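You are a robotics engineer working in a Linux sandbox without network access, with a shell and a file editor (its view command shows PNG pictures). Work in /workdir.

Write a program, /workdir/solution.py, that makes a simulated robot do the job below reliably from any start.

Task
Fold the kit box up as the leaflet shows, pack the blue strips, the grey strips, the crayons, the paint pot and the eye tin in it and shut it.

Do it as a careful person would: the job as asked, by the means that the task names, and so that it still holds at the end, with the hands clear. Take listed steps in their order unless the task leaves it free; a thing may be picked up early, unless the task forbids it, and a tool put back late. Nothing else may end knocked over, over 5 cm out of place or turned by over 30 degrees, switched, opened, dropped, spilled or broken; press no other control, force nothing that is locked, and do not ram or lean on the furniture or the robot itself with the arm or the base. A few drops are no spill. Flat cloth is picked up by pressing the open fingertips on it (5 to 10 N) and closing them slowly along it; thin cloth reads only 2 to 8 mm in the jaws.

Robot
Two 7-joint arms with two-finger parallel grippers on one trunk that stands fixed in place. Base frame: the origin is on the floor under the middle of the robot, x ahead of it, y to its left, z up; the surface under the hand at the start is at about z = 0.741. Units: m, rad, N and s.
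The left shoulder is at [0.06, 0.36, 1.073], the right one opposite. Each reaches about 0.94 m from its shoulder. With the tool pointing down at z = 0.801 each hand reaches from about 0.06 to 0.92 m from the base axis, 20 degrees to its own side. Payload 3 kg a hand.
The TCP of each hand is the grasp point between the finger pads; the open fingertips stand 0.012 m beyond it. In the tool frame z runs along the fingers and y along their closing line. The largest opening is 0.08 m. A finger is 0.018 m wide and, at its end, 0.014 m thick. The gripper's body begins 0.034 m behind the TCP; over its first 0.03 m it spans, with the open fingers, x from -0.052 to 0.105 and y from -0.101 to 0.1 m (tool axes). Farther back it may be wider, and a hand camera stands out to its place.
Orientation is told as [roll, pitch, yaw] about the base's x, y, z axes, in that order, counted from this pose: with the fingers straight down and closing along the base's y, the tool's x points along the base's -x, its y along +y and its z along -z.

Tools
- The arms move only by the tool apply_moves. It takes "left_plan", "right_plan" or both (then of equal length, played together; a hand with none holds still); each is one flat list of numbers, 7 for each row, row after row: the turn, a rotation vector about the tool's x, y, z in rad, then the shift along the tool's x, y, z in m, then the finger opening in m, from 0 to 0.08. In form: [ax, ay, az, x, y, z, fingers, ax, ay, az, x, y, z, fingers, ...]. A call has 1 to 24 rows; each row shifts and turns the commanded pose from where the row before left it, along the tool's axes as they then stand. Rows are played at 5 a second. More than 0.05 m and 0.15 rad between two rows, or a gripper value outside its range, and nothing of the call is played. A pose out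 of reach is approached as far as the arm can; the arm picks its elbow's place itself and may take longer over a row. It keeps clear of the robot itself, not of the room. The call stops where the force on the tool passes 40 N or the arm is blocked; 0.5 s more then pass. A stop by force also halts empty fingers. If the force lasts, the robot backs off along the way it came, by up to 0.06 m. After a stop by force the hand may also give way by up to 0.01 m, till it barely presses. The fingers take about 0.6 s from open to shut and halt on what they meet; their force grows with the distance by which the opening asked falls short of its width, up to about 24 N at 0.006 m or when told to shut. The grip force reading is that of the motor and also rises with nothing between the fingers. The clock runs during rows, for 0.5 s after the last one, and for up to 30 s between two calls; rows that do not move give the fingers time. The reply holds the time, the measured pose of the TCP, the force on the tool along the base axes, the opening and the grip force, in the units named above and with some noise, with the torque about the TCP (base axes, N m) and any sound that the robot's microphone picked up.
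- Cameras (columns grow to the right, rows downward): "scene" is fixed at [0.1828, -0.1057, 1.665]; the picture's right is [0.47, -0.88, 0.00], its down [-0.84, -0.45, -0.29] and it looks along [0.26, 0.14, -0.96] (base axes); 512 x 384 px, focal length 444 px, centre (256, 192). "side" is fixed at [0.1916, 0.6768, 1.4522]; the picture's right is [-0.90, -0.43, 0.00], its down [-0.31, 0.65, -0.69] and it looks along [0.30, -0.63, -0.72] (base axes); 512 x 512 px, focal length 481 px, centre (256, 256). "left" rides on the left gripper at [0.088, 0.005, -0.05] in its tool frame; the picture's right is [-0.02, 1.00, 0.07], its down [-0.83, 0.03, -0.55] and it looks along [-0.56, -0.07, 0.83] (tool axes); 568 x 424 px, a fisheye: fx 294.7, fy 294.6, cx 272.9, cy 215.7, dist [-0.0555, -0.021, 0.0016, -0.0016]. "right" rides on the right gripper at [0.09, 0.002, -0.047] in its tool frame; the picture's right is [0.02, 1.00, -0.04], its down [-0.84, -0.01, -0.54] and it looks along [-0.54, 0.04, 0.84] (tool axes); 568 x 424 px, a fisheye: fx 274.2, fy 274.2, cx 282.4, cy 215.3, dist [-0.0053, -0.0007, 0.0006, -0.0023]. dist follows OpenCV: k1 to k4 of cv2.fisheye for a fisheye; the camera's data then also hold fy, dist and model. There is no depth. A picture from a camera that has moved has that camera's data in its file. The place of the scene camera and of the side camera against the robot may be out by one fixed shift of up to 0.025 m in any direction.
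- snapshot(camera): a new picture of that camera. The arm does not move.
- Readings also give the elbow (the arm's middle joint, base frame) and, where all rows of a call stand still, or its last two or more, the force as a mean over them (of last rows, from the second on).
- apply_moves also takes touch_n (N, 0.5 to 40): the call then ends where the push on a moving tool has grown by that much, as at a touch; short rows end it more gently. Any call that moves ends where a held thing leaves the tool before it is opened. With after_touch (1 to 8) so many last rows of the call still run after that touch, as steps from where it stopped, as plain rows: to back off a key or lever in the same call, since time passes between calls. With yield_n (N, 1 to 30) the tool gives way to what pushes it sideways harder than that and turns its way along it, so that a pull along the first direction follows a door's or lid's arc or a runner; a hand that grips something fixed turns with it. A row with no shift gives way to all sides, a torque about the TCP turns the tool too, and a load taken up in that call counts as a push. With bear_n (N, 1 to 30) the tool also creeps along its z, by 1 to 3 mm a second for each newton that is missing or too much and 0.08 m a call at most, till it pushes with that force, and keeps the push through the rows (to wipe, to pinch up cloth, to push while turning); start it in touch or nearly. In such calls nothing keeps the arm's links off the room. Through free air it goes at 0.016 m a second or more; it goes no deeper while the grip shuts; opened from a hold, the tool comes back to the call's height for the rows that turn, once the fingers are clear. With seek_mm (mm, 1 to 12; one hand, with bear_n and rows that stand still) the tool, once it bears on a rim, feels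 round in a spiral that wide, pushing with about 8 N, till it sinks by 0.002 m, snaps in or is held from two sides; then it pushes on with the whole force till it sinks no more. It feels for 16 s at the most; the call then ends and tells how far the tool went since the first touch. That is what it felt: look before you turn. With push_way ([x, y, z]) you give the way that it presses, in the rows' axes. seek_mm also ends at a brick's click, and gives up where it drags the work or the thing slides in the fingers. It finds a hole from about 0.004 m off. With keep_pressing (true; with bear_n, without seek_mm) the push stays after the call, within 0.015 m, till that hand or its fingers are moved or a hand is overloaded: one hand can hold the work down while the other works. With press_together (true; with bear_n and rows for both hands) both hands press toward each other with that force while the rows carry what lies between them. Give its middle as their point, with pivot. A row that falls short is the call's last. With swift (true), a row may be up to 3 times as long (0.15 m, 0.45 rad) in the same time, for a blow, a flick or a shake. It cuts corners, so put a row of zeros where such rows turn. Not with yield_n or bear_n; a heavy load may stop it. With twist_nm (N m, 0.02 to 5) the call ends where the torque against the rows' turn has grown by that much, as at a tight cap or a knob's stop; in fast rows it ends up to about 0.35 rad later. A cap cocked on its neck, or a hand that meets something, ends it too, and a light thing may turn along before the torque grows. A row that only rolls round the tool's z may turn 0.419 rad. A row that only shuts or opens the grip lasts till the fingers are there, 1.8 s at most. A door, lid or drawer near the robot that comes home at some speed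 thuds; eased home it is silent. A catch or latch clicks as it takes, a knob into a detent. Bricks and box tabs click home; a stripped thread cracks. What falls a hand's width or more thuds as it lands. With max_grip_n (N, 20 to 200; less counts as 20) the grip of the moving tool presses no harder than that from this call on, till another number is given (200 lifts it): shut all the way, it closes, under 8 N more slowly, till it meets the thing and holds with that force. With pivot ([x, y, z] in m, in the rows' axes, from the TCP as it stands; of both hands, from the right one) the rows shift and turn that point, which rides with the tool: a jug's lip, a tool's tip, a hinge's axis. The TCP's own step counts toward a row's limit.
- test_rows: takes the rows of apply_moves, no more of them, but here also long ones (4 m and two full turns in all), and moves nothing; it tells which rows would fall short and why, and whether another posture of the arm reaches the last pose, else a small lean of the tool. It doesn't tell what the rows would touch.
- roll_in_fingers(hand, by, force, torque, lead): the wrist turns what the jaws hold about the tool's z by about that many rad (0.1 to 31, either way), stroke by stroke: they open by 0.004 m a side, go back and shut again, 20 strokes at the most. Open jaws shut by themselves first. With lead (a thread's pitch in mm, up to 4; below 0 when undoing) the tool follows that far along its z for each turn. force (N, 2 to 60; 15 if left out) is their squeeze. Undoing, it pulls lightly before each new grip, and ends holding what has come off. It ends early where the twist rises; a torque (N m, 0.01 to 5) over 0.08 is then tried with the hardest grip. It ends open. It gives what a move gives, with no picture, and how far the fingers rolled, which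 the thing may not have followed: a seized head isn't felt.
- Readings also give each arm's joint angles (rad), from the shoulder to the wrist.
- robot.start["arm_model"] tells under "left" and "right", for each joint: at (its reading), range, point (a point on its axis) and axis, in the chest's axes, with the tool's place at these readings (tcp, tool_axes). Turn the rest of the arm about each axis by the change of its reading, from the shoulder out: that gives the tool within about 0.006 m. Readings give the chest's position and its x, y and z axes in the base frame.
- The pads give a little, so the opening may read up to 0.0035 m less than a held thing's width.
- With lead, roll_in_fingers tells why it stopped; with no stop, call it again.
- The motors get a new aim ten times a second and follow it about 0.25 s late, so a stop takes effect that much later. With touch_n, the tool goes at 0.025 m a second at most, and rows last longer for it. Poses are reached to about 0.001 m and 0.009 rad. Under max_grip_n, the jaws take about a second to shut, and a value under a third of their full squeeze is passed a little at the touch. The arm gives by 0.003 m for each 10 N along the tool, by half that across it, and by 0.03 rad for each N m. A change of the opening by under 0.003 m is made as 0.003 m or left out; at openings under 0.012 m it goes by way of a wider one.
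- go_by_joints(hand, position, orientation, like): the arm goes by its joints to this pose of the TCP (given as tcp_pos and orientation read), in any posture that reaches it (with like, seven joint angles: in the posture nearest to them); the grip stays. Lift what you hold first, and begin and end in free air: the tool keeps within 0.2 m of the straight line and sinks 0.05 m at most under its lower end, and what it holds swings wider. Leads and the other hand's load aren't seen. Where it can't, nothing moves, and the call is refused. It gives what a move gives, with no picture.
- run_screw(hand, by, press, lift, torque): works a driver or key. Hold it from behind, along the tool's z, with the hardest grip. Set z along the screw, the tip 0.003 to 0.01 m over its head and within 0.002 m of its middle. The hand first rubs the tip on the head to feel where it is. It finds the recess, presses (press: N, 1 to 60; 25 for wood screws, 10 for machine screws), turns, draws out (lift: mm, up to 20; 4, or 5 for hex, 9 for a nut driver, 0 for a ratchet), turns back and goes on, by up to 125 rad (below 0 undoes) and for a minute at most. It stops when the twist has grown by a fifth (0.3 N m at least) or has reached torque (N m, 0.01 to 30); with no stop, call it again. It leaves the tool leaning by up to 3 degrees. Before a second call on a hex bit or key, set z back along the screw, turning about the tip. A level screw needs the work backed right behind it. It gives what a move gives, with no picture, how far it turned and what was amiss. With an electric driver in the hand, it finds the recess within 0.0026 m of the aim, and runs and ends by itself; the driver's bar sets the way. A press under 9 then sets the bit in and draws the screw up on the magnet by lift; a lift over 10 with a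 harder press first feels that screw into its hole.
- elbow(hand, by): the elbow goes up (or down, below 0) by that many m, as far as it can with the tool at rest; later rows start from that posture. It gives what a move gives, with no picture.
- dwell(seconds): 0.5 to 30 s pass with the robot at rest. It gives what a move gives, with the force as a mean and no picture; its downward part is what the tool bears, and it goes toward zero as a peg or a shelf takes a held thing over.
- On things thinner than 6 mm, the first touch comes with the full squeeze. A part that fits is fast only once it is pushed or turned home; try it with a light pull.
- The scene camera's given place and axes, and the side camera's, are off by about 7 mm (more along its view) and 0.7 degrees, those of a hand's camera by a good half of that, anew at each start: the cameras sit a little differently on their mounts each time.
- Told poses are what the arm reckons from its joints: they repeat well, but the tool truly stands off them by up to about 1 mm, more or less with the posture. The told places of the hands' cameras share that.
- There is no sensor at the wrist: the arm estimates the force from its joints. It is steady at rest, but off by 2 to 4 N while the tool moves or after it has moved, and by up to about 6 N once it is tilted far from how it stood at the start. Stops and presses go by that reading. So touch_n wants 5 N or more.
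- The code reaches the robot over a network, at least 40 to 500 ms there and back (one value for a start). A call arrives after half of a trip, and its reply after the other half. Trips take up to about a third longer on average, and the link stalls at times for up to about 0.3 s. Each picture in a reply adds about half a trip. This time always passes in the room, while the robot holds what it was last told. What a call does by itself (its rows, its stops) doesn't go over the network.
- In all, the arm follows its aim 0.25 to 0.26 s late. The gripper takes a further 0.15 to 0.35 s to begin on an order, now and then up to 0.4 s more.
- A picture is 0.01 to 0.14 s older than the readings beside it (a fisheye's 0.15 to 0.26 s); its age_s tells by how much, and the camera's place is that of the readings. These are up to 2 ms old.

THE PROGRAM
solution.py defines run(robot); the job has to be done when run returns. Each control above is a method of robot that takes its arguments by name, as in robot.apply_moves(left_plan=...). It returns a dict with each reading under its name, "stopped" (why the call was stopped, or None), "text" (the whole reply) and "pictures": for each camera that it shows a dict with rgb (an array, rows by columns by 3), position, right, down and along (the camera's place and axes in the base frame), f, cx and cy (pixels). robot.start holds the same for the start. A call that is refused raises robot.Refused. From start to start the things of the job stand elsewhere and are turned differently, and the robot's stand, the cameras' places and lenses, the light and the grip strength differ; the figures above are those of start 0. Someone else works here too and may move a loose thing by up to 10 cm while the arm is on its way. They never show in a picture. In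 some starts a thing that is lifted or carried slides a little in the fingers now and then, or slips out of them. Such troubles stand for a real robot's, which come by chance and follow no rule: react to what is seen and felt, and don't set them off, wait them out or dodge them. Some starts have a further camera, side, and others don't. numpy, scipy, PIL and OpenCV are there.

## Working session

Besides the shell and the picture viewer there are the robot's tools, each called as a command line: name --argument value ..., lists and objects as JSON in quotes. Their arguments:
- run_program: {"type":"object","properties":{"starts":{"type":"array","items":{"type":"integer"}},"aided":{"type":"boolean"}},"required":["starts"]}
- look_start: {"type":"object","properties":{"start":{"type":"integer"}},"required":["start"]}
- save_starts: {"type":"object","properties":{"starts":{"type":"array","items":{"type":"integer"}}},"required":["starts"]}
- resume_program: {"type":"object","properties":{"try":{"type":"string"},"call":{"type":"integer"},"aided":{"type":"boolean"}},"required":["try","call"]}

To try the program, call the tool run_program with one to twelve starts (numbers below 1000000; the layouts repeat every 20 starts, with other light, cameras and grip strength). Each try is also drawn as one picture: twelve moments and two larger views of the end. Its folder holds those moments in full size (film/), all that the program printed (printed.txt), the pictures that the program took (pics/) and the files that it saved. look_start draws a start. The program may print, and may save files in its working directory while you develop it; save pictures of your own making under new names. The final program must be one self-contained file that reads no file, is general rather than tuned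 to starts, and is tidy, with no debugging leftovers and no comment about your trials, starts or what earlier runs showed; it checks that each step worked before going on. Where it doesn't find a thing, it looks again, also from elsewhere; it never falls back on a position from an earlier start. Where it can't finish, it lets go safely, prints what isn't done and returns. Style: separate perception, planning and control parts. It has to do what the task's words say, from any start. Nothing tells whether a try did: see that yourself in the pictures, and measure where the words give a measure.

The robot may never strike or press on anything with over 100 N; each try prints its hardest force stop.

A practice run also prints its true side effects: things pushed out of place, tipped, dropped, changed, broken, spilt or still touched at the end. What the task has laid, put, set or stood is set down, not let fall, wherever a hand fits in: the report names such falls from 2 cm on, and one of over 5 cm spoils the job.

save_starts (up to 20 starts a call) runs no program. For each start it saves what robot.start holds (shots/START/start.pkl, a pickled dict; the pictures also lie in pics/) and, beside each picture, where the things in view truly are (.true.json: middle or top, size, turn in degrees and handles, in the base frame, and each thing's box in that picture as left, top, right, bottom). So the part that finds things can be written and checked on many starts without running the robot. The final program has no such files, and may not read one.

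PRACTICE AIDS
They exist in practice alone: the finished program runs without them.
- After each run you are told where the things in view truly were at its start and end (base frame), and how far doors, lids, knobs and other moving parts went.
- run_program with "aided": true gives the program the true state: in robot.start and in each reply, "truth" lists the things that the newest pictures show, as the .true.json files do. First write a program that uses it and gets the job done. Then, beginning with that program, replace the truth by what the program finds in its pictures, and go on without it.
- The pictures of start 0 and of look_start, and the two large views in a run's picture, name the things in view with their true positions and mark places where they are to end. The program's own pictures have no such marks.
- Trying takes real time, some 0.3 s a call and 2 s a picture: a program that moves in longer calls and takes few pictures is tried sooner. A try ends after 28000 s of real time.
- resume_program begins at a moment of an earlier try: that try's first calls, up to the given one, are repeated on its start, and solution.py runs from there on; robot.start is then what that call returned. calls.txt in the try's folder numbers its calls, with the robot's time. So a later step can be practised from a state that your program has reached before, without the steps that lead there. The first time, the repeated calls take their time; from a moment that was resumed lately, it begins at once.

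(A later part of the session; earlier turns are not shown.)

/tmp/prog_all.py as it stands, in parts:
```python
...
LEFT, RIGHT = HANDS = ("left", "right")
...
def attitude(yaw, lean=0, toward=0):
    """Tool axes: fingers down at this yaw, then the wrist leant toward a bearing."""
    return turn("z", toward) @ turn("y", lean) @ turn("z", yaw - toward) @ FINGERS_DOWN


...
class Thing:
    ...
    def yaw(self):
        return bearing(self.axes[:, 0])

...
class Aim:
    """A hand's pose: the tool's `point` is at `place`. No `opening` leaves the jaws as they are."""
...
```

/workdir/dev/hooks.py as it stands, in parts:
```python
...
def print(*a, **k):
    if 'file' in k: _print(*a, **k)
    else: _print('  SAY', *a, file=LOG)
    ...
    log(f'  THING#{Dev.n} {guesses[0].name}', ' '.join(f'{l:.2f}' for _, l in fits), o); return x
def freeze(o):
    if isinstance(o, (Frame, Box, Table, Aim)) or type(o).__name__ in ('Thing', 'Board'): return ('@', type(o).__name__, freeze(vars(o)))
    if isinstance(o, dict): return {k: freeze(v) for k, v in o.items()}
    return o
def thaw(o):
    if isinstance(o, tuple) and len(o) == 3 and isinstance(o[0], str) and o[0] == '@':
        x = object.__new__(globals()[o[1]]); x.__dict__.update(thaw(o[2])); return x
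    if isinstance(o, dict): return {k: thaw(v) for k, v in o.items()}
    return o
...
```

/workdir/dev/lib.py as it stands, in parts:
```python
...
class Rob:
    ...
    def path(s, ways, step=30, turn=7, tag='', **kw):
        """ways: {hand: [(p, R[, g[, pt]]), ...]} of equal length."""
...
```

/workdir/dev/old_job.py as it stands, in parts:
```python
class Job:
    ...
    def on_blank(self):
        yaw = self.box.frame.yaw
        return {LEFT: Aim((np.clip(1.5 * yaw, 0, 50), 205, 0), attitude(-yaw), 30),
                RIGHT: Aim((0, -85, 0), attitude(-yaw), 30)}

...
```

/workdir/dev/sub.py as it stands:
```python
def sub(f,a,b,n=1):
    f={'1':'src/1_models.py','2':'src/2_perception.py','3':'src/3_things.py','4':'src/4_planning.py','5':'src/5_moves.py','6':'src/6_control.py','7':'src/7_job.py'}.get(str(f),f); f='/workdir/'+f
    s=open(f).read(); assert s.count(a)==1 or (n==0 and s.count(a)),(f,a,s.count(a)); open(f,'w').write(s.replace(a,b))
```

run_program --starts '[0,1,2,3,4,13]' --aided true

```text
start 0: the program ran to its end; ended at 9 s after 6 calls; force stops 0; side effects: none; picture: runs/057_start0/film.png
truly, at the start (base frame, m): kit box middle [0.48, 0.16, 0.742], turned 0.0 degrees; blue strips middle [0.534, -0.163, 0.757], turned 83.0 degrees; kit box inside top [0.48, 0.162, 0.744], turned 0.0 degrees; grey strips middle [0.601, -0.14, 0.757], turned 68.0 degrees; crayons middle [0.418, -0.084, 0.757], turned 76.0 degrees; paint pot middle [0.501, -0.069, 0.766], turned 143.0 degrees; eye tin middle [0.451, -0.168, 0.759], turned 137.0 degrees; packing board middle [0.502, -0.129, 0.745], turned -106.0 degrees; kit box front wall middle [0.48, 0.06, 0.742], turned to -0.0 degrees (shut 90.0, open 0.0); kit box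 wall top middle [0.479, 0.033, 0.742], turned to -0.0 degrees (shut 90.0, open 0.0); kit box right side middle [0.585, 0.16, 0.742], turned to 0.0 degrees (shut 90.0, open 0.0); kit box right front ear middle [0.585, 0.057, 0.742], turned to -0.0 degrees (shut 90.0, open 0.0); kit box inner wall middle [0.479, 0.007, 0.742], turned to 0.0 degrees (shut 90.0, open 0.0); kit box left side middle [0.375, 0.161, 0.742], turned to 0.0 degrees (shut 90.0, open 0.0); kit box back wall middle [0.481, 0.261, 0.742], turned to -0.0 degrees (shut 90.0, open 0.0); kit box left front ear middle [0.375, 0.058, 0.742], turned to -0.0 degrees (shut 90.0, open 0.0)
truly, at the end (base frame, m): kit box middle [0.48, 0.16, 0.742], turned 0.0 degrees; blue strips middle [0.534, -0.163, 0.757], turned 83.0 degrees; kit box inside top [0.48, 0.162, 0.744], turned 0.0 degrees; grey strips middle [0.601, -0.14, 0.757], turned 68.0 degrees; crayons middle [0.418, -0.084, 0.757], turned 76.0 degrees; paint pot middle [0.501, -0.069, 0.766], turned 143.0 degrees; eye tin middle [0.451, -0.168, 0.759], turned 137.0 degrees; packing board middle [0.502, -0.129, 0.745], turned -106.0 degrees; kit box back wall middle [0.481, 0.261, 0.742], turned to -0.0 degrees (shut 90.0, open 0.0); kit box left back ear middle [0.376, 0.261, 0.742], turned to 0.0 degrees (shut 90.0, open 0.0); kit box left side middle [0.375, 0.161, 0.742], turned to 0.0 degrees (shut 90.0, open 0.0); kit box lid middle [0.481, 0.356, 0.742], turned to 0.0 degrees (shut 90.0, open 0.0); kit box inner wall middle [0.479, 0.007, 0.742], turned to 0.0 degrees (shut 90.0, open 0.0); kit box left lid wing middle [0.386, 0.359, 0.742], turned to 0.0 degrees (shut 90.0, open 0.0); kit box right back ear middle [0.586, 0.259, 0.742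], turned to 0.0 degrees (shut 90.0, open 0.0); kit box right side middle [0.585, 0.16, 0.742], turned to 0.0 degrees (shut 90.0, open 0.0)
truly, parts that move: kit box front wall turns from 90 (shut) to 0 (open) degrees: -0 at the start, -0 to -0 on the way, -0 at the end; kit box wall top turns from 90 (shut) to 0 (open) degrees: -0 at the start, -0 to -0 on the way, -0 at the end; kit box right side turns from 90 (shut) to 0 (open) degrees: 0 at the start, 0 to 0 on the way, 0 at the end; kit box right front ear turns from 90 (shut) to 0 (open) degrees: -0 at the start, -0 to -0 on the way, -0 at the end; kit box inner wall turns from 90 (shut) to 0 (open) degrees: 0 at the start, 0 to 0 on the way, 0 at the end; kit box left side turns from 90 (shut) to 0 (open) degrees: 0 at the start, 0 to 0 on the way, 0 at the end; kit box back wall turns from 90 (shut) to 0 (open) degrees: -0 at the start, -0 to -0 on the way, -0 at the end; kit box left front ear turns from 90 (shut) to 0 (open) degrees: -0 at the start, -0 to -0 on the way, -0 at the end
CRASH find the blank

start 1: the program ran to its end; ended at 12 s after 6 calls; force stops 0; side effects: none; picture: runs/057_start1/film.png
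truly, at the start (base frame, m): kit box middle [0.488, 0.204, 0.744], turned 28.0 degrees; blue strips middle [0.619, -0.088, 0.76], turned 101.0 degrees; kit box inside top [0.487, 0.205, 0.745], turned 28.0 degrees; grey strips middle [0.532, -0.077, 0.76], turned -82.0 degrees; crayons middle [0.417, -0.106, 0.759], turned 118.0 degrees; paint pot middle [0.477, -0.077, 0.766], turned 59.0 degrees; eye tin middle [0.485, -0.158, 0.761], turned -66.0 degrees; box leaflet middle [0.774, 0.265, 0.875], turned -78.0 degrees; kit box right side middle [0.58, 0.253, 0.744], turned to 0.0 degrees (shut 90.0, open 0.0); kit box right back ear middle [0.533, 0.341, 0.744], turned to 0.0 degrees (shut 90.0, open 0.0); kit box right front ear middle [0.628, 0.163, 0.744], turned to -0.0 degrees (shut 90.0, open 0.0); kit box back wall middle [0.44, 0.292, 0.744], turned to -0.0 degrees (shut 90.0, open 0.0); packing board middle [0.513, -0.101, 0.746], turned -76.0 degrees; kit box right lid wing middle [0.477, 0.423, 0.744], turned to 0.0 degrees (shut 90.0, open 0.0); kit box front wall middle [0.535, 0.115, 0.744], turned to -0.0 degrees (shut 90.0, open 0.0); kit box wall top middle [0.548, 0.092, 0.744], turned to -0.0 degrees (shut 90.0, open 0.0)
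truly, at the end (base frame, m): kit box middle [0.488, 0.204, 0.744], turned 28.0 degrees; blue strips middle [0.619, -0.088, 0.76], turned 101.0 degrees; kit box inside top [0.487, 0.205, 0.745], turned 28.0 degrees; grey strips middle [0.532, -0.077, 0.76], turned -82.0 degrees; crayons middle [0.417, -0.106, 0.759], turned 118.0 degrees; paint pot middle [0.477, -0.077, 0.766], turned 59.0 degrees; eye tin middle [0.485, -0.158, 0.761], turned -66.0 degrees; packing board middle [0.513, -0.101, 0.746], turned -76.0 degrees; kit box back wall middle [0.44, 0.292, 0.744], turned to -0.0 degrees (shut 90.0, open 0.0); kit box left side middle [0.395, 0.154, 0.744], turned to 0.0 degrees (shut 90.0, open 0.0); kit box left back ear middle [0.348, 0.242, 0.744], turned to 0.0 degrees (shut 90.0, open 0.0); kit box right side middle [0.58, 0.253, 0.744], turned to 0.0 degrees (shut 90.0, open 0.0); kit box right back ear middle [0.533, 0.341, 0.744], turned to 0.0 degrees (shut 90.0, open 0.0); kit box front wall middle [0.535, 0.115, 0.744], turned to -0.0 degrees (shut 90.0, open 0.0); kit box lid middle [0.395, 0.376, 0.744], turned to 0.0 degrees (shut 90.0, open 0.0); kit box left front ear middle [0.443, 0.064, 0.744], turned to -0.0 degrees (shut 90.0, open 0.0)
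truly, parts that move: kit box right side turns from 90 (shut) to 0 (open) degrees: 0 at the start, 0 to 0 on the way, 0 at the end; kit box right back ear turns from 90 (shut) to 0 (open) degrees: 0 at the start, 0 to 0 on the way, 0 at the end; kit box right front ear turns from 90 (shut) to 0 (open) degrees: -0 at the start, -0 to -0 on the way, -0 at the end; kit box back wall turns from 90 (shut) to 0 (open) degrees: -0 at the start, -0 to -0 on the way, -0 at the end; kit box right lid wing turns from 90 (shut) to 0 (open) degrees: 0 at the start, 0 to 0 on the way, 0 at the end; kit box front wall turns from 90 (shut) to 0 (open) degrees: -0 at the start, -0 to -0 on the way, -0 at the end; kit box wall top turns from 90 (shut) to 0 (open) degrees: -0 at the start, -0 to -0 on the way, -0 at the end; kit box left side turns from 90 (shut) to 0 (open) degrees: 0 at the start, 0 to 0 on the way, 0 at the end
CRASH find the blank

start 2: the program ran to its end; ended at 10 s after 6 calls; force stops 0; side effects: none; picture: runs/057_start2/film.png
truly, at the start (base frame, m): kit box middle [0.527, 0.152, 0.751], turned -10.0 degrees; blue strips middle [0.553, -0.154, 0.767], turned 101.0 degrees; kit box inside top [0.527, 0.154, 0.753], turned -10.0 degrees; grey strips middle [0.485, -0.168, 0.767], turned 86.0 degrees; crayons middle [0.363, -0.182, 0.766], turned -89.0 degrees; paint pot middle [0.432, -0.142, 0.775], turned 117.0 degrees; eye tin middle [0.421, -0.23, 0.769], turned -18.0 degrees; box leaflet middle [0.766, 0.12, 0.882], turned -99.0 degrees; kit box right back ear middle [0.647, 0.233, 0.751], turned to 0.0 degrees (shut 90.0, open 0.0); kit box right side middle [0.631, 0.135, 0.751], turned to 0.0 degrees (shut 90.0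, open 0.0); packing board middle [0.455, -0.174, 0.753], turned -85.0 degrees; kit box back wall middle [0.544, 0.251, 0.751], turned to -0.0 degrees (shut 90.0, open 0.0); kit box right lid wing middle [0.654, 0.332, 0.751], turned to 0.0 degrees (shut 90.0, open 0.0); kit box lid middle [0.56, 0.345, 0.751], turned to 0.0 degrees (shut 90.0, open 0.0); kit box right front ear middle [0.613, 0.034, 0.751], turned to -0.0 degrees (shut 90.0, open 0.0); kit box front wall middle [0.51, 0.053, 0.751], turned to -0.0 degrees (shut 90.0, open 0.0)
truly, at the end (base frame, m): kit box middle [0.527, 0.152, 0.751], turned -10.0 degrees; blue strips middle [0.553, -0.154, 0.767], turned 101.0 degrees; kit box inside top [0.527, 0.154, 0.753], turned -10.0 degrees; grey strips middle [0.485, -0.168, 0.767], turned 86.0 degrees; crayons middle [0.363, -0.182, 0.766], turned -89.0 degrees; paint pot middle [0.432, -0.142, 0.775], turned 117.0 degrees; eye tin middle [0.421, -0.23, 0.769], turned -18.0 degrees; packing board middle [0.455, -0.174, 0.753], turned -85.0 degrees; kit box left back ear middle [0.44, 0.268, 0.751], turned to 0.0 degrees (shut 90.0, open 0.0); kit box left side middle [0.423, 0.17, 0.751], turned to 0.0 degrees (shut 90.0, open 0.0); kit box back wall middle [0.544, 0.251, 0.751], turned to -0.0 degrees (shut 90.0, open 0.0); kit box left lid wing middle [0.467, 0.364, 0.751], turned to 0.0 degrees (shut 90.0, open 0.0); kit box inner wall middle [0.501, 0.001, 0.751], turned to 0.0 degrees (shut 90.0, open 0.0); kit box lid middle [0.56, 0.345, 0.751], turned to 0.0 degrees (shut 90.0, open 0.0); kit box left front ear middle [0.406, 0.069, 0.751], turned to -0.0 degrees (shut 90.0, open 0.0); kit box wall top middle [0.506, 0.027, 0.751], turned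 to -0.0 degrees (shut 90.0, open 0.0)
truly, parts that move: kit box right back ear turns from 90 (shut) to 0 (open) degrees: 0 at the start, 0 to 0 on the way, 0 at the end; kit box right side turns from 90 (shut) to 0 (open) degrees: 0 at the start, 0 to 0 on the way, 0 at the end; kit box back wall turns from 90 (shut) to 0 (open) degrees: -0 at the start, -0 to -0 on the way, -0 at the end; kit box right lid wing turns from 90 (shut) to 0 (open) degrees: 0 at the start, 0 to 0 on the way, 0 at the end; kit box lid turns from 90 (shut) to 0 (open) degrees: 0 at the start, 0 to 0 on the way, 0 at the end; kit box right front ear turns from 90 (shut) to 0 (open) degrees: -0 at the start, -0 to -0 on the way, -0 at the end; kit box front wall turns from 90 (shut) to 0 (open) degrees: -0 at the start, -0 to -0 on the way, -0 at the end; kit box left back ear turns from 90 (shut) to 0 (open) degrees: 0 at the start, 0 to 0 on the way, 0 at the end
CRASH find the blank

start 3: the program ran to its end; ended at 10 s after 6 calls; force stops 0; side effects: none; picture: runs/057_start3/film.png
truly, at the start (base frame, m): kit box middle [0.448, 0.242, 0.751], turned 37.0 degrees; blue strips middle [0.544, -0.056, 0.766], turned 117.0 degrees; kit box inside top [0.447, 0.243, 0.752], turned 37.0 degrees; grey strips middle [0.585, -0.016, 0.766], turned 112.0 degrees; crayons middle [0.421, -0.088, 0.766], turned 119.0 degrees; paint pot middle [0.469, -0.025, 0.774], turned 151.0 degrees; eye tin middle [0.508, -0.127, 0.769], turned 130.0 degrees; packing board middle [0.514, -0.073, 0.753], turned -69.0 degrees; kit box right side middle [0.533, 0.304, 0.751], turned to -0.0 degrees (shut 90.0, open 0.0); kit box right front ear middle [0.593, 0.222,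 0.751], turned to -0.0 degrees (shut 90.0, open 0.0); kit box front wall middle [0.508, 0.161, 0.751], turned to -0.0 degrees (shut 90.0, open 0.0); kit box right back ear middle [0.473, 0.384, 0.751], turned to 0.0 degrees (shut 90.0, open 0.0); kit box back wall middle [0.388, 0.322, 0.751], turned to -0.0 degrees (shut 90.0, open 0.0); kit box wall top middle [0.524, 0.139, 0.751], turned to -0.0 degrees (shut 90.0, open 0.0); box leaflet middle [0.765, 0.255, 0.882], turned -92.0 degrees; kit box inner wall middle [0.54, 0.118, 0.751], turned to 0.0 degrees (shut 90.0, open 0.0)
truly, at the end (base frame, m): kit box middle [0.448, 0.242, 0.751], turned 37.0 degrees; blue strips middle [0.544, -0.056, 0.766], turned 117.0 degrees; kit box inside top [0.447, 0.243, 0.752], turned 37.0 degrees; grey strips middle [0.585, -0.016, 0.766], turned 112.0 degrees; crayons middle [0.421, -0.088, 0.766], turned 119.0 degrees; paint pot middle [0.469, -0.025, 0.774], turned 151.0 degrees; eye tin middle [0.508, -0.127, 0.769], turned 130.0 degrees; packing board middle [0.514, -0.073, 0.753], turned -69.0 degrees; kit box front wall middle [0.508, 0.161, 0.751], turned to -0.0 degrees (shut 90.0, open 0.0); kit box left side middle [0.364, 0.179, 0.751], turned to 0.0 degrees (shut 90.0, open 0.0); kit box back wall middle [0.388, 0.322, 0.751], turned to -0.0 degrees (shut 90.0, open 0.0); kit box right side middle [0.533, 0.304, 0.751], turned to -0.0 degrees (shut 90.0, open 0.0); kit box wall top middle [0.524, 0.139, 0.751], turned to -0.0 degrees (shut 90.0, open 0.0); kit box left front ear middle [0.425, 0.097, 0.751], turned to -0.0 degrees (shut 90.0, open 0.0); kit box left back ear middle [0.304, 0.259, 0.751], turned to 0.0 degrees (shut 90.0, open 0.0); kit box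 inner wall middle [0.54, 0.118, 0.751], turned to 0.0 degrees (shut 90.0, open 0.0)
truly, parts that move: kit box right side turns from 90 (shut) to 0 (open) degrees: -0 at the start, -0 to -0 on the way, -0 at the end; kit box right front ear turns from 90 (shut) to 0 (open) degrees: -0 at the start, -0 to -0 on the way, -0 at the end; kit box front wall turns from 90 (shut) to 0 (open) degrees: -0 at the start, -0 to -0 on the way, -0 at the end; kit box right back ear turns from 90 (shut) to 0 (open) degrees: 0 at the start, 0 to 0 on the way, 0 at the end; kit box back wall turns from 90 (shut) to 0 (open) degrees: -0 at the start, -0 to -0 on the way, -0 at the end; kit box wall top turns from 90 (shut) to 0 (open) degrees: -0 at the start, -0 to -0 on the way, -0 at the end; kit box inner wall turns from 90 (shut) to 0 (open) degrees: 0 at the start, 0 to 0 on the way, 0 at the end; kit box left side turns from 90 (shut) to 0 (open) degrees: 0 at the start, 0 to 0 on the way, 0 at the end
CRASH find the blank

start 4: the program ran to its end; ended at 11 s after 6 calls; force stops 0; side effects: none; picture: runs/057_start4/film.png
truly, at the start (base frame, m): kit box middle [0.528, 0.122, 0.742], turned -19.0 degrees; blue strips middle [0.536, -0.227, 0.759], turned 56.0 degrees; kit box inside top [0.528, 0.123, 0.744], turned -19.0 degrees; grey strips middle [0.585, -0.242, 0.759], turned -128.0 degrees; crayons middle [0.394, -0.184, 0.758], turned 67.0 degrees; paint pot middle [0.456, -0.173, 0.767], turned -32.0 degrees; eye tin middle [0.445, -0.259, 0.76], turned -79.0 degrees; packing board middle [0.489, -0.218, 0.745], turned -110.0 degrees; kit box back wall middle [0.56, 0.217, 0.742], turned to -0.0 degrees (shut 90.0, open 0.0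); kit box left side middle [0.428, 0.155, 0.742], turned to 0.0 degrees (shut 90.0, open 0.0); kit box left back ear middle [0.46, 0.25, 0.742], turned to 0.0 degrees (shut 90.0, open 0.0); kit box right side middle [0.628, 0.088, 0.742], turned to 0.0 degrees (shut 90.0, open 0.0); kit box right back ear middle [0.659, 0.183, 0.742], turned to 0.0 degrees (shut 90.0, open 0.0); kit box front wall middle [0.496, 0.027, 0.742], turned to -0.0 degrees (shut 90.0, open 0.0); kit box lid middle [0.59, 0.307, 0.742], turned to 0.0 degrees (shut 90.0, open 0.0); kit box inner wall middle [0.479, -0.024, 0.742], turned to 0.0 degrees (shut 90.0, open 0.0)
truly, at the end (base frame, m): kit box middle [0.528, 0.122, 0.742], turned -19.0 degrees; blue strips middle [0.536, -0.227, 0.759], turned 56.0 degrees; kit box inside top [0.528, 0.123, 0.744], turned -19.0 degrees; grey strips middle [0.585, -0.242, 0.759], turned -128.0 degrees; crayons middle [0.394, -0.184, 0.758], turned 67.0 degrees; paint pot middle [0.456, -0.173, 0.767], turned -32.0 degrees; eye tin middle [0.445, -0.259, 0.76], turned -79.0 degrees; kit box left back ear middle [0.46, 0.25, 0.742], turned to 0.0 degrees (shut 90.0, open 0.0); kit box left side middle [0.428, 0.155, 0.742], turned to 0.0 degrees (shut 90.0, open 0.0); packing board middle [0.489, -0.218, 0.745], turned -110.0 degrees; kit box inner wall middle [0.479, -0.024, 0.742], turned to 0.0 degrees (shut 90.0, open 0.0); kit box back wall middle [0.56, 0.217, 0.742], turned to -0.0 degrees (shut 90.0, open 0.0); kit box left lid wing middle [0.501, 0.34, 0.742], turned to 0.0 degrees (shut 90.0, open 0.0); kit box wall top middle [0.487, 0.001, 0.742], turned to -0.0 degrees (shut 90.0, open 0.0); kit box lid middle [0.59, 0.307, 0.742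], turned to 0.0 degrees (shut 90.0, open 0.0); kit box front wall middle [0.496, 0.027, 0.742], turned to -0.0 degrees (shut 90.0, open 0.0)
truly, parts that move: kit box back wall turns from 90 (shut) to 0 (open) degrees: -0 at the start, -0 to -0 on the way, -0 at the end; kit box left side turns from 90 (shut) to 0 (open) degrees: 0 at the start, 0 to 0 on the way, 0 at the end; kit box left back ear turns from 90 (shut) to 0 (open) degrees: 0 at the start, 0 to 0 on the way, 0 at the end; kit box right side turns from 90 (shut) to 0 (open) degrees: 0 at the start, 0 to 0 on the way, 0 at the end; kit box right back ear turns from 90 (shut) to 0 (open) degrees: 0 at the start, 0 to 0 on the way, 0 at the end; kit box front wall turns from 90 (shut) to 0 (open) degrees: -0 at the start, -0 to -0 on the way, -0 at the end; kit box lid turns from 90 (shut) to 0 (open) degrees: 0 at the start, 0 to 0 on the way, 0 at the end; kit box inner wall turns from 90 (shut) to 0 (open) degrees: 0 at the start, 0 to 0 on the way, 0 at the end
CRASH find the blank

start 13: the program ran to its end; ended at 11 s after 6 calls; force stops 0; side effects: none; picture: runs/057_start13/film.png
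truly, at the start (base frame, m): kit box middle [0.513, 0.2, 0.746], turned 25.0 degrees; blue strips middle [0.601, -0.058, 0.763], turned 82.0 degrees; kit box inside top [0.512, 0.202, 0.748], turned 25.0 degrees; grey strips middle [0.552, -0.088, 0.763], turned 80.0 degrees; crayons middle [0.415, -0.123, 0.762], turned 84.0 degrees; paint pot middle [0.489, -0.033, 0.769], turned 51.0 degrees; eye tin middle [0.495, -0.118, 0.763], turned 66.0 degrees; kit box right side middle [0.608, 0.245, 0.746], turned to 0.0 degrees (shut 90.0, open 0.0); box leaflet middle [0.763, 0.244, 0.878], turned -80.0 degrees; kit box right back ear middle [0.566, 0.335, 0.746], turned to 0.0 degrees (shut 90.0, open 0.0); kit box back wall middle [0.47, 0.291, 0.746], turned to -0.0 degrees (shut 90.0, open 0.0); kit box right front ear middle [0.651, 0.152, 0.746], turned to -0.0 degrees (shut 90.0, open 0.0); kit box front wall middle [0.555, 0.109, 0.746], turned to -0.0 degrees (shut 90.0, open 0.0); kit box left side middle [0.418, 0.156, 0.746], turned to 0.0 degrees (shut 90.0, open 0.0); kit box wall top middle [0.567, 0.085, 0.746], turned to -0.0 degrees (shut 90.0, open 0.0); kit box right lid wing middle [0.515, 0.42, 0.746], turned to 0.0 degrees (shut 90.0, open 0.0)
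truly, at the end (base frame, m): kit box middle [0.513, 0.2, 0.746], turned 25.0 degrees; blue strips middle [0.601, -0.058, 0.763], turned 82.0 degrees; kit box inside top [0.512, 0.202, 0.748], turned 25.0 degrees; grey strips middle [0.552, -0.088, 0.763], turned 80.0 degrees; crayons middle [0.415, -0.123, 0.762], turned 84.0 degrees; paint pot middle [0.489, -0.033, 0.769], turned 51.0 degrees; eye tin middle [0.495, -0.118, 0.763], turned 66.0 degrees; packing board middle [0.513, -0.099, 0.749], turned -85.0 degrees; kit box back wall middle [0.47, 0.291, 0.746], turned to -0.0 degrees (shut 90.0, open 0.0); kit box left back ear middle [0.376, 0.246, 0.746], turned to 0.0 degrees (shut 90.0, open 0.0); kit box left side middle [0.418, 0.156, 0.746], turned to 0.0 degrees (shut 90.0, open 0.0); kit box lid middle [0.43, 0.377, 0.746], turned to 0.0 degrees (shut 90.0, open 0.0); kit box left lid wing middle [0.343, 0.339, 0.746], turned to 0.0 degrees (shut 90.0, open 0.0); kit box right back ear middle [0.566, 0.335, 0.746], turned to 0.0 degrees (shut 90.0, open 0.0); kit box front wall middle [0.555, 0.109, 0.746], turned to -0.0 degrees (shut 90.0, open 0.0); kit box right side middle [0.608, 0.245, 0.746], turned to 0.0 degrees (shut 90.0, open 0.0)
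truly, parts that move: kit box right side turns from 90 (shut) to 0 (open) degrees: 0 at the start, 0 to 0 on the way, 0 at the end; kit box right back ear turns from 90 (shut) to 0 (open) degrees: 0 at the start, 0 to 0 on the way, 0 at the end; kit box back wall turns from 90 (shut) to 0 (open) degrees: -0 at the start, -0 to -0 on the way, -0 at the end; kit box right front ear turns from 90 (shut) to 0 (open) degrees: -0 at the start, -0 to -0 on the way, -0 at the end; kit box front wall turns from 90 (shut) to 0 (open) degrees: -0 at the start, -0 to -0 on the way, -0 at the end; kit box left side turns from 90 (shut) to 0 (open) degrees: 0 at the start, 0 to 0 on the way, 0 at the end; kit box wall top turns from 90 (shut) to 0 (open) degrees: -0 at the start, -0 to -0 on the way, -0 at the end; kit box right lid wing turns from 90 (shut) to 0 (open) degrees: 0 at the start, 0 to 0 on the way, 0 at the end
CRASH find the blank
```

```bash
cd /workdir; ./lg -6 "SAY|FAILED|== end|Error|REFUSED" | cut -c1-200
```

```text
057_start0
NameError: name 'on_blank' is not defined. Did you mean: 'cut_blank'?
== end 6 8.7 {}
057_start1
NameError: name 'on_blank' is not defined. Did you mean: 'cut_blank'?
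== end 6 10.1 {}
057_start13
NameError: name 'on_blank' is not defined. Did you mean: 'cut_blank'?
== end 6 9.6 {}
057_start2
NameError: name 'on_blank' is not defined. Did you mean: 'cut_blank'?
== end 6 9.2 {}
057_start3
NameError: name 'on_blank' is not defined. Did you mean: 'cut_blank'?
== end 6 9.0 {}
057_start4
NameError: name 'on_blank' is not defined. Did you mean: 'cut_blank'?
== end 6 9.7 {}
```

```bash
cd /workdir && grep -n -B1 -A8 "def land_on_blank\|def on_blank\|ON_BLANK" dev/old_job.py | head -50; cat >> mk <<'E'
import symtable,builtins,re
def walk(t):
    yield t
    for c in t.get_children(): yield from walk(c)
top=symtable.symtable(src,'s','exec'); defined={s.get_name() for s in top.get_symbols() if s.is_assigned() or s.is_imported() or s.is_namespace()}|set(dir(builtins))
used={s.get_name() for t in walk(top) for s in t.get_symbols() if s.is_global() and s.is_referenced()}
if used-defined: print('UNDEFINED',used-defined)
if a==['final']: print('unused',defined-used-set(dir(builtins))-{'run'},[m for m in re.findall(r'    def (\w+)',src) if len(re.findall(r'\b'+m+r'\b',src))<2], 'long',[i+1 for i,l in enumerate(src.split('\n')) if len(l)>120])
E
./mk final
```

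```text
28-
29:    def on_blank(self):
30-        yaw = self.box.frame.yaw
31-        return {LEFT: Aim((np.clip(1.5 * yaw, 0, 50), 205, 0), attitude(-yaw), 30),
32-                RIGHT: Aim((0, -85, 0), attitude(-yaw), 30)}
33-
34-    def rise(self):
35-        arms = self.arms
36-        arms.move_both({hand: [arms.aim(hand).shifted(30 * UP), arms.aim(hand).shifted((-40, 0, 150)).opened(80)] for hand in HANDS})
37-
UNDEFINED {'on_blank'}
unused set() [] long [780, 866]
```

```bash
cd /workdir && python3 - <<'E'
import sys; sys.path.insert(0,'dev')
from sub import sub
sub(5,'''# A flap is bent''','''def on_blank(yaw):
    """Where the hands press to drag a blank that lies at this yaw."""
    return {LEFT: Aim((np.clip(1.5 * yaw, 0, 50), 205, 0), attitude(-yaw), 30),
            RIGHT: Aim((0, -85, 0), attitude(-yaw), 30)}


# A flap is bent''')
E
./mk
```

```text
(no output)
```

run_program --starts '[1,3,4,13]' --aided true

```text
start 1: the program crashed; ended at 131 s after 49 calls; force stops 0; side effects: none; picture: runs/058_start1/film.png
truly, at the start (base frame, m): kit box middle [0.488, 0.204, 0.744], turned 28.0 degrees; blue strips middle [0.619, -0.088, 0.76], turned 101.0 degrees; kit box inside top [0.487, 0.205, 0.745], turned 28.0 degrees; grey strips middle [0.532, -0.077, 0.76], turned -82.0 degrees; crayons middle [0.417, -0.106, 0.759], turned 118.0 degrees; paint pot middle [0.477, -0.077, 0.766], turned 59.0 degrees; eye tin middle [0.485, -0.158, 0.761], turned -66.0 degrees; box leaflet middle [0.774, 0.265, 0.875], turned -78.0 degrees; kit box right side middle [0.58, 0.253, 0.744], turned to 0.0 degrees (shut 90.0, open 0.0); kit box right back ear middle [0.533, 0.341, 0.744], turned to 0.0 degrees (shut 90.0, open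 0.0); kit box right front ear middle [0.628, 0.163, 0.744], turned to -0.0 degrees (shut 90.0, open 0.0); kit box back wall middle [0.44, 0.292, 0.744], turned to -0.0 degrees (shut 90.0, open 0.0); packing board middle [0.513, -0.101, 0.746], turned -76.0 degrees; kit box right lid wing middle [0.477, 0.423, 0.744], turned to 0.0 degrees (shut 90.0, open 0.0); kit box front wall middle [0.535, 0.115, 0.744], turned to -0.0 degrees (shut 90.0, open 0.0); kit box wall top middle [0.548, 0.092, 0.744], turned to -0.0 degrees (shut 90.0, open 0.0)
truly, at the end (base frame, m): kit box middle [0.45, 0.209, 0.744], turned 3.0 degrees; blue strips middle [0.619, -0.088, 0.76], turned 101.0 degrees; kit box inside top [0.45, 0.211, 0.745], turned 3.0 degrees; grey strips middle [0.532, -0.077, 0.76], turned -82.0 degrees; crayons middle [0.417, -0.106, 0.759], turned 118.0 degrees; paint pot middle [0.477, -0.077, 0.766], turned 59.0 degrees; eye tin middle [0.485, -0.158, 0.761], turned -66.0 degrees; kit box lid middle [0.44, 0.404, 0.744], turned to -0.0 degrees (shut 90.0, open 0.0); kit box front wall middle [0.456, 0.109, 0.744], turned to 0.0 degrees (shut 90.0, open 0.0); kit box wall top middle [0.457, 0.082, 0.744], turned to 0.1 degrees (shut 90.0, open 0.0); kit box left front ear middle [0.351, 0.101, 0.744], turned to 0.0 degrees (shut 90.0, open 0.0); kit box left lid wing middle [0.345, 0.402, 0.744], turned to 0.0 degrees (shut 90.0, open 0.0); kit box inner wall middle [0.458, 0.056, 0.744], turned to 0.0 degrees (shut 90.0, open 0.0); kit box lid flap middle [0.436, 0.494, 0.744], turned to 0.0 degrees (shut 90.0, open 0.0); kit box left side middle [0.345, 0.204, 0.744], turned to 0.0 degrees (shut 90.0, open 0.0); kit box back wall middle [0.445, 0.309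, 0.744], turned to -0.0 degrees (shut 90.0, open 0.0)
truly, parts that move: kit box right side turns from 90 (shut) to 0 (open) degrees: 0 at the start, 0 to 0 on the way, 0 at the end; kit box right back ear turns from 90 (shut) to 0 (open) degrees: 0 at the start, 0 to 0 on the way, 0 at the end; kit box right front ear turns from 90 (shut) to 0 (open) degrees: -0 at the start, -0 to -0 on the way, 0 at the end; kit box back wall turns from 90 (shut) to 0 (open) degrees: -0 at the start, -0 to -0 on the way, -0 at the end; kit box right lid wing turns from 90 (shut) to 0 (open) degrees: 0 at the start, 0 to 0 on the way, 0 at the end; kit box front wall turns from 90 (shut) to 0 (open) degrees: -0 at the start, -0 to -0 on the way, 0 at the end; kit box wall top turns from 90 (shut) to 0 (open) degrees: -0 at the start, -0 to 0.1 on the way, 0.1 at the end; kit box left side turns from 90 (shut) to 0 (open) degrees: 0 at the start, 0 to 0 on the way, 0 at the end
Traceback (most recent call last):
  File "solution.py", line 1722, in run
    pickle.dump(dict(n=Dev.n, name=names[i], job=freeze({k: v for k, v in vars(job).items() if k != 'arms'}), arms=freeze(a)), open(f'state{i:02d}.pkl', 'wb'))
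    ~~~~~~~~~~~^^^^^^^^^^^^^^^^^^^^^^^^^^^^^^^^^^^^^^^^^^^^^^^^^^^^^^^^^^^^^^^^^^^^^^^^^^^^^^^^^^^^^^^^^^^^^^^^^^^^^^^^^^^^^^^^^^^^^^^^^^^^^^^^^^^^^^^^^^^^^^^^
_pickle.PicklingError: Can't pickle <class '<run_path>.Room'>: import of module '<run_path>' failed

start 3: the program crashed; ended at 154 s after 67 calls; force stops 2, the hardest at 48 N; side effects: none; picture: runs/058_start3/film.png
truly, at the start (base frame, m): kit box middle [0.448, 0.242, 0.751], turned 37.0 degrees; blue strips middle [0.544, -0.056, 0.766], turned 117.0 degrees; kit box inside top [0.447, 0.243, 0.752], turned 37.0 degrees; grey strips middle [0.585, -0.016, 0.766], turned 112.0 degrees; crayons middle [0.421, -0.088, 0.766], turned 119.0 degrees; paint pot middle [0.469, -0.025, 0.774], turned 151.0 degrees; eye tin middle [0.508, -0.127, 0.769], turned 130.0 degrees; packing board middle [0.514, -0.073, 0.753], turned -69.0 degrees; kit box right side middle [0.533, 0.304, 0.751], turned to -0.0 degrees (shut 90.0, open 0.0); kit box right front ear middle [0.593, 0.222, 0.751], turned to -0.0 degrees (shut 90.0, open 0.0); kit box front wall middle [0.508, 0.161, 0.751], turned to -0.0 degrees (shut 90.0, open 0.0); kit box right back ear middle [0.473, 0.384, 0.751], turned to 0.0 degrees (shut 90.0, open 0.0); kit box back wall middle [0.388, 0.322, 0.751], turned to -0.0 degrees (shut 90.0, open 0.0); kit box wall top middle [0.524, 0.139, 0.751], turned to -0.0 degrees (shut 90.0, open 0.0); box leaflet middle [0.765, 0.255, 0.882], turned -92.0 degrees; kit box inner wall middle [0.54, 0.118, 0.751], turned to 0.0 degrees (shut 90.0, open 0.0)
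truly, at the end (base frame, m): kit box middle [0.44, 0.206, 0.751], turned -1.0 degrees; blue strips middle [0.544, -0.056, 0.766], turned 117.0 degrees; kit box inside top [0.44, 0.208, 0.752], turned -1.0 degrees; grey strips middle [0.585, -0.016, 0.766], turned 112.0 degrees; crayons middle [0.421, -0.088, 0.766], turned 119.0 degrees; paint pot middle [0.469, -0.025, 0.774], turned 151.0 degrees; eye tin middle [0.508, -0.127, 0.769], turned 130.0 degrees; kit box lid middle [0.443, 0.401, 0.751], turned to 0.0 degrees (shut 90.0, open 0.0); kit box front wall middle [0.438, 0.106, 0.751], turned to -0.0 degrees (shut 90.0, open 0.0); kit box wall top middle [0.438, 0.079, 0.751], turned to 0.1 degrees (shut 90.0, open 0.0); kit box left front ear middle [0.333, 0.105, 0.751], turned to 0.0 degrees (shut 90.0, open 0.0); kit box inner wall middle [0.438, 0.052, 0.751], turned to -0.0 degrees (shut 90.0, open 0.0); kit box left lid wing middle [0.348, 0.406, 0.751], turned to 0.0 degrees (shut 90.0, open 0.0); kit box lid flap middle [0.444, 0.492, 0.751], turned to 0.0 degrees (shut 90.0, open 0.0); kit box back wall middle [0.441, 0.306, 0.751], turned to -0.0 degrees (shut 90.0, open 0.0); kit box left side middle [0.335, 0.207, 0.751], turned to 0.0 degrees (shut 90.0, open 0.0)
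truly, parts that move: kit box right side turns from 90 (shut) to 0 (open) degrees: -0 at the start, -0 to -0 on the way, -0 at the end; kit box right front ear turns from 90 (shut) to 0 (open) degrees: -0 at the start, -0 to -0 on the way, 0 at the end; kit box front wall turns from 90 (shut) to 0 (open) degrees: -0 at the start, -0 to -0 on the way, -0 at the end; kit box right back ear turns from 90 (shut) to 0 (open) degrees: 0 at the start, 0 to 0 on the way, 0 at the end; kit box back wall turns from 90 (shut) to 0 (open) degrees: -0 at the start, -0 to -0 on the way, -0 at the end; kit box wall top turns from 90 (shut) to 0 (open) degrees: -0 at the start, -0 to 0.1 on the way, 0.1 at the end; kit box inner wall turns from 90 (shut) to 0 (open) degrees: 0 at the start, 0 to 0 on the way, -0 at the end; kit box left side turns from 90 (shut) to 0 (open) degrees: 0 at the start, 0 to 0 on the way, 0 at the end
Traceback (most recent call last):
  File "solution.py", line 1722, in run
    pickle.dump(dict(n=Dev.n, name=names[i], job=freeze({k: v for k, v in vars(job).items() if k != 'arms'}), arms=freeze(a)), open(f'state{i:02d}.pkl', 'wb'))
    ~~~~~~~~~~~^^^^^^^^^^^^^^^^^^^^^^^^^^^^^^^^^^^^^^^^^^^^^^^^^^^^^^^^^^^^^^^^^^^^^^^^^^^^^^^^^^^^^^^^^^^^^^^^^^^^^^^^^^^^^^^^^^^^^^^^^^^^^^^^^^^^^^^^^^^^^^^^
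_pickle.PicklingError: Can't pickle <class '<run_path>.Room'>: import of module '<run_path>' failed

start 4: the program crashed; ended at 130 s after 49 calls; force stops 0; side effects: none; picture: runs/058_start4/film.png
truly, at the start (base frame, m): kit box middle [0.528, 0.122, 0.742], turned -19.0 degrees; blue strips middle [0.536, -0.227, 0.759], turned 56.0 degrees; kit box inside top [0.528, 0.123, 0.744], turned -19.0 degrees; grey strips middle [0.585, -0.242, 0.759], turned -128.0 degrees; crayons middle [0.394, -0.184, 0.758], turned 67.0 degrees; paint pot middle [0.456, -0.173, 0.767], turned -32.0 degrees; eye tin middle [0.445, -0.259, 0.76], turned -79.0 degrees; packing board middle [0.489, -0.218, 0.745], turned -110.0 degrees; kit box back wall middle [0.56, 0.217, 0.742], turned to -0.0 degrees (shut 90.0, open 0.0); kit box left side middle [0.428, 0.155, 0.742], turned to 0.0 degrees (shut 90.0, open 0.0); kit box left back ear middle [0.46, 0.25, 0.742], turned to 0.0 degrees (shut 90.0, open 0.0); kit box right side middle [0.628, 0.088, 0.742], turned to 0.0 degrees (shut 90.0, open 0.0); kit box right back ear middle [0.659, 0.183, 0.742], turned to 0.0 degrees (shut 90.0, open 0.0); kit box front wall middle [0.496, 0.027, 0.742], turned to -0.0 degrees (shut 90.0, open 0.0); kit box lid middle [0.59, 0.307, 0.742], turned to 0.0 degrees (shut 90.0, open 0.0); kit box inner wall middle [0.479, -0.024, 0.742], turned to 0.0 degrees (shut 90.0, open 0.0)
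truly, at the end (base frame, m): kit box middle [0.49, 0.131, 0.743], turned 0.0 degrees; blue strips middle [0.536, -0.227, 0.759], turned 56.0 degrees; kit box inside top [0.49, 0.132, 0.744], turned 0.0 degrees; grey strips middle [0.585, -0.242, 0.759], turned -128.0 degrees; crayons middle [0.394, -0.184, 0.758], turned 67.0 degrees; paint pot middle [0.456, -0.173, 0.767], turned -32.0 degrees; eye tin middle [0.445, -0.259, 0.76], turned -79.0 degrees; kit box front wall middle [0.489, 0.03, 0.743], turned to -0.0 degrees (shut 90.0, open 0.0); kit box left lid wing middle [0.396, 0.33, 0.743], turned to 0.0 degrees (shut 90.0, open 0.0); kit box lid middle [0.491, 0.326, 0.742], turned to 0.0 degrees (shut 90.0, open 0.0); kit box wall top middle [0.489, 0.004, 0.743], turned to 0.0 degrees (shut 90.0, open 0.0); kit box left front ear middle [0.384, 0.029, 0.743], turned to 0.0 degrees (shut 90.0, open 0.0); kit box inner wall middle [0.489, -0.023, 0.743], turned to -0.0 degrees (shut 90.0, open 0.0); kit box lid flap middle [0.492, 0.416, 0.743], turned to 0.0 degrees (shut 90.0, open 0.0); kit box left side middle [0.385, 0.131, 0.743], turned to 0.0 degrees (shut 90.0, open 0.0); kit box back wall middle [0.49, 0.231, 0.743], turned to -0.0 degrees (shut 90.0, open 0.0)
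truly, parts that move: kit box back wall turns from 90 (shut) to 0 (open) degrees: -0 at the start, -0 to -0 on the way, -0 at the end; kit box left side turns from 90 (shut) to 0 (open) degrees: 0 at the start, 0 to 0 on the way, 0 at the end; kit box left back ear turns from 90 (shut) to 0 (open) degrees: 0 at the start, 0 to 0 on the way, 0 at the end; kit box right side turns from 90 (shut) to 0 (open) degrees: 0 at the start, 0 to 0 on the way, 0 at the end; kit box right back ear turns from 90 (shut) to 0 (open) degrees: 0 at the start, 0 to 0 on the way, 0 at the end; kit box front wall turns from 90 (shut) to 0 (open) degrees: -0 at the start, -0 to -0 on the way, -0 at the end; kit box lid turns from 90 (shut) to 0 (open) degrees: 0 at the start, 0 to 0 on the way, 0 at the end; kit box inner wall turns from 90 (shut) to 0 (open) degrees: 0 at the start, 0 to 0 on the way, -0 at the end
Traceback (most recent call last):
  File "solution.py", line 1722, in run
    pickle.dump(dict(n=Dev.n, name=names[i], job=freeze({k: v for k, v in vars(job).items() if k != 'arms'}), arms=freeze(a)), open(f'state{i:02d}.pkl', 'wb'))
    ~~~~~~~~~~~^^^^^^^^^^^^^^^^^^^^^^^^^^^^^^^^^^^^^^^^^^^^^^^^^^^^^^^^^^^^^^^^^^^^^^^^^^^^^^^^^^^^^^^^^^^^^^^^^^^^^^^^^^^^^^^^^^^^^^^^^^^^^^^^^^^^^^^^^^^^^^^^
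_pickle.PicklingError: Can't pickle <class '<run_path>.Room'>: import of module '<run_path>' failed

start 13: the program crashed; ended at 105 s after 39 calls; force stops 0; side effects: none; picture: runs/058_start13/film.png
truly, at the start (base frame, m): kit box middle [0.513, 0.2, 0.746], turned 25.0 degrees; blue strips middle [0.601, -0.058, 0.763], turned 82.0 degrees; kit box inside top [0.512, 0.202, 0.748], turned 25.0 degrees; grey strips middle [0.552, -0.088, 0.763], turned 80.0 degrees; crayons middle [0.415, -0.123, 0.762], turned 84.0 degrees; paint pot middle [0.489, -0.033, 0.769], turned 51.0 degrees; eye tin middle [0.495, -0.118, 0.763], turned 66.0 degrees; kit box right side middle [0.608, 0.245, 0.746], turned to 0.0 degrees (shut 90.0, open 0.0); box leaflet middle [0.763, 0.244, 0.878], turned -80.0 degrees; kit box right back ear middle [0.566, 0.335, 0.746], turned to 0.0 degrees (shut 90.0, open 0.0); kit box back wall middle [0.47, 0.291, 0.746], turned to -0.0 degrees (shut 90.0, open 0.0); kit box right front ear middle [0.651, 0.152, 0.746], turned to -0.0 degrees (shut 90.0, open 0.0); kit box front wall middle [0.555, 0.109, 0.746], turned to -0.0 degrees (shut 90.0, open 0.0); kit box left side middle [0.418, 0.156, 0.746], turned to 0.0 degrees (shut 90.0, open 0.0); kit box wall top middle [0.567, 0.085, 0.746], turned to -0.0 degrees (shut 90.0, open 0.0); kit box right lid wing middle [0.515, 0.42, 0.746], turned to 0.0 degrees (shut 90.0, open 0.0)
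truly, at the end (base frame, m): kit box middle [0.473, 0.209, 0.747], turned 6.0 degrees; blue strips middle [0.601, -0.058, 0.763], turned 82.0 degrees; kit box inside top [0.472, 0.211, 0.748], turned 6.0 degrees; grey strips middle [0.552, -0.088, 0.763], turned 80.0 degrees; crayons middle [0.415, -0.123, 0.762], turned 84.0 degrees; paint pot middle [0.489, -0.033, 0.769], turned 51.0 degrees; eye tin middle [0.495, -0.118, 0.763], turned 66.0 degrees; kit box lid middle [0.453, 0.403, 0.746], turned to -0.0 degrees (shut 90.0, open 0.0); kit box front wall middle [0.483, 0.109, 0.747], turned to -0.0 degrees (shut 90.0, open 0.0); kit box left front ear middle [0.379, 0.096, 0.747], turned to 0.0 degrees (shut 90.0, open 0.0); kit box wall top middle [0.486, 0.082, 0.747], turned to 0.0 degrees (shut 90.0, open 0.0); kit box lid flap middle [0.443, 0.493, 0.747], turned to 0.0 degrees (shut 90.0, open 0.0); kit box inner wall middle [0.488, 0.056, 0.747], turned to 0.0 degrees (shut 90.0, open 0.0); kit box right lid wing middle [0.547, 0.416, 0.747], turned to 0.0 degrees (shut 90.0, open 0.0); kit box left side middle [0.368, 0.198, 0.747], turned to 0.0 degrees (shut 90.0, open 0.0); kit box left lid wing middle [0.358, 0.396, 0.747], turned to 0.0 degrees (shut 90.0, open 0.0)
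truly, parts that move: kit box right side turns from 90 (shut) to 0 (open) degrees: 0 at the start, 0 to 0 on the way, 0 at the end; kit box right back ear turns from 90 (shut) to 0 (open) degrees: 0 at the start, 0 to 0 on the way, 0 at the end; kit box back wall turns from 90 (shut) to 0 (open) degrees: -0 at the start, -0 to -0 on the way, -0 at the end; kit box right front ear turns from 90 (shut) to 0 (open) degrees: -0 at the start, -0 to -0 on the way, 0 at the end; kit box front wall turns from 90 (shut) to 0 (open) degrees: -0 at the start, -0 to -0 on the way, -0 at the end; kit box left side turns from 90 (shut) to 0 (open) degrees: 0 at the start, 0 to 0 on the way, 0 at the end; kit box wall top turns from 90 (shut) to 0 (open) degrees: -0 at the start, -0 to -0 on the way, 0 at the end; kit box right lid wing turns from 90 (shut) to 0 (open) degrees: 0 at the start, 0 to 0 on the way, 0 at the end
Traceback (most recent call last):
  File "solution.py", line 1722, in run
    pickle.dump(dict(n=Dev.n, name=names[i], job=freeze({k: v for k, v in vars(job).items() if k != 'arms'}), arms=freeze(a)), open(f'state{i:02d}.pkl', 'wb'))
    ~~~~~~~~~~~^^^^^^^^^^^^^^^^^^^^^^^^^^^^^^^^^^^^^^^^^^^^^^^^^^^^^^^^^^^^^^^^^^^^^^^^^^^^^^^^^^^^^^^^^^^^^^^^^^^^^^^^^^^^^^^^^^^^^^^^^^^^^^^^^^^^^^^^^^^^^^^^
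_pickle.PicklingError: Can't pickle <class '<run_path>.Room'>: import of module '<run_path>' failed
```

```bash
cd /workdir; ./lg -4 "SAY|FAILED|== |Error|REFUSED|GOAL" | cut -c1-200
```

```text
058_start1
== 0 find the blank call 0 t=0.0
== 1 bring the blank within reach call 29 t=73.1
  GOAL [450.  210.  742.7] 2 edge 207 0.15
058_start13
== 0 find the blank call 0 t=0.0
== 1 bring the blank within reach call 29 t=75.0
  GOAL [470.  210.  745.4] 4 edge 200 0.0
058_start3
== 0 find the blank call 0 t=0.0
== 1 bring the blank within reach call 27 t=60.5
  GOAL [440.  205.  750.2] -2 edge 284 -0.11
058_start4
== 0 find the blank call 0 t=0.0
== 1 bring the blank within reach call 29 t=74.3
  GOAL [490.  130.  741.1] 0 edge 300 0.13
```

```bash
cd /workdir && python3 - <<'E'
import sys; sys.path.insert(0,'dev')
from sub import sub
sub('dev/hooks.py',"def freeze(o):\n","def freeze(o):\n    if isinstance(o, Room): return ('@name', [k for k, v in globals().items() if v is o][0])\n")
sub('dev/hooks.py',"def thaw(o):\n","def thaw(o):\n    if isinstance(o, tuple) and len(o) == 2 and isinstance(o[0], str) and o[0] == '@name': return globals()[o[1]]\n")
E
./mk; ./lg 058_start3 | sed -n '/== 1/,$p' | grep -v FIT | cut -c1-210 | head -32
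```

```text
== 1 bring the blank within reach call 27 t=60.5
  GOAL [440.  205.  750.2] -2 edge 284 -0.11
#28 land_on_blank<drag_blank | l[50.1,204.5,54.9] F[0,-1,0] g29.6 | r[-0.4,-84.2,55.9] F[0,-2,0] g29.9
#29 lower<land | l[49.4,204.6,7.6] F[1,0,2] g29.6
#30 touch<land | l[49.9,204.5,2.7] F[0,-1,0] g29.6 | touch
#31 lower<land | r[-0.5,-84.9,9.0] F[1,0,0] g29.9
#32 touch<land | r[-0.6,-84.8,3.2] F[-1,0,1] g29.9 | touch
#33 drag_blank<bring_box | l[70.2,191.3,2.7] F[0,1,0] g29.6 | r[-14.6,-88.8,3.2] F[1,0,0] g29.9 | box[-9, -2, -1] y-4 | STOP the force on the tool passed its limit at 48 N
#34 leave_blank<drag_blank | l[-25.9,219.1,152.3] F[1,0,0] g80.1 | r[-15.2,-73.8,152.5] F[0,1,2] g80.1
#38 land_on_blank<drag_blank | l[48.1,205.2,55.0] F[1,0,1] g29.9 | r[-0.3,-84.2,54.8] F[0,1,-1] g29.9
#39 lower<land | l[48.1,205.0,7.9] F[0,-1,1] g29.9
#40 touch<land | l[48.1,205.1,2.7] F[-1,-2,2] g29.9 | touch
#41 lower<land | r[-0.2,-84.4,8.1] F[-1,1,-1] g29.9
#42 touch<land | r[0.5,-84.6,3.2] F[-1,0,0] g29.9 | touch
#43 drag_blank<bring_box | l[86.8,180.1,2.7] F[-2,0,1] g29.9 | r[-25.4,-92.4,2.9] F[0,0,1] g29.9 | box[-12, -5, -1] y-8 | STOP the force on the tool passed its limit at 47 N
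#44 leave_blank<drag_blank | l[-8.6,212.0,152.4] F[2,-1,0] g80.1 | r[-29.7,-80.9,152.9] F[0,-1,1] g80.1
#48 land_on_blank<drag_blank | l[35.8,204.5,55.0] F[-1,0,2] g29.6 | r[0.3,-85.2,54.8] F[0,0,1] g30.4
#49 lower<land | l[35.0,205.1,7.7] F[1,0,2] g29.6
#50 touch<land | l[35.7,205.2,2.7] F[1,-1,1] g29.6 | touch
#51 lower<land | r[0.0,-85.1,8.0] F[0,-1,0] g30.4
#52 touch<land | r[0.4,-85.2,3.2] F[0,-1,1] g30.4 | touch
#53 drag_blank<bring_box | l[103.4,165.2,2.7] F[-3,3,7] g29.6 | r[-32.2,-93.7,3.0] F[1,-2,8] g30.2 | box[-7, -8, -1] y-15
#54 leave_blank<drag_blank | l[9.5,199.1,151.7] F[0,-1,-1] g80.1 | r[-44.9,-86.7,149.4] F[-2,-1,0] g80.1
#58 land_on_blank<drag_blank | l[13.4,205.1,54.8] F[0,0,1] g30.4 | r[-0.2,-85.1,55.4] F[1,1,2] g29.6
#59 lower<land | l[13.1,205.5,7.1] F[0,0,2] g30.4
#60 touch<land | l[13.8,205.9,2.8] F[1,0,2] g30.4 | touch
#61 lower<land | r[-0.4,-85.1,8.3] F[-1,-1,1] g29.6
#62 touch<land | r[-0.4,-84.9,3.2] F[0,0,1] g29.6 | touch
#63 drag_blank<bring_box | l[66.1,189.3,2.7] F[-4,0,7] g30.4 | r[-13.6,-90.6,3.0] F[1,1,4] g29.6 | box[5, -5, -1] y-10
#64 leave_blank<drag_blank | l[-16.6,203.4,150.6] F[1,0,-1] g80.1 | r[-42.0,-85.6,150.7] F[0,-1,0] g79.8
```

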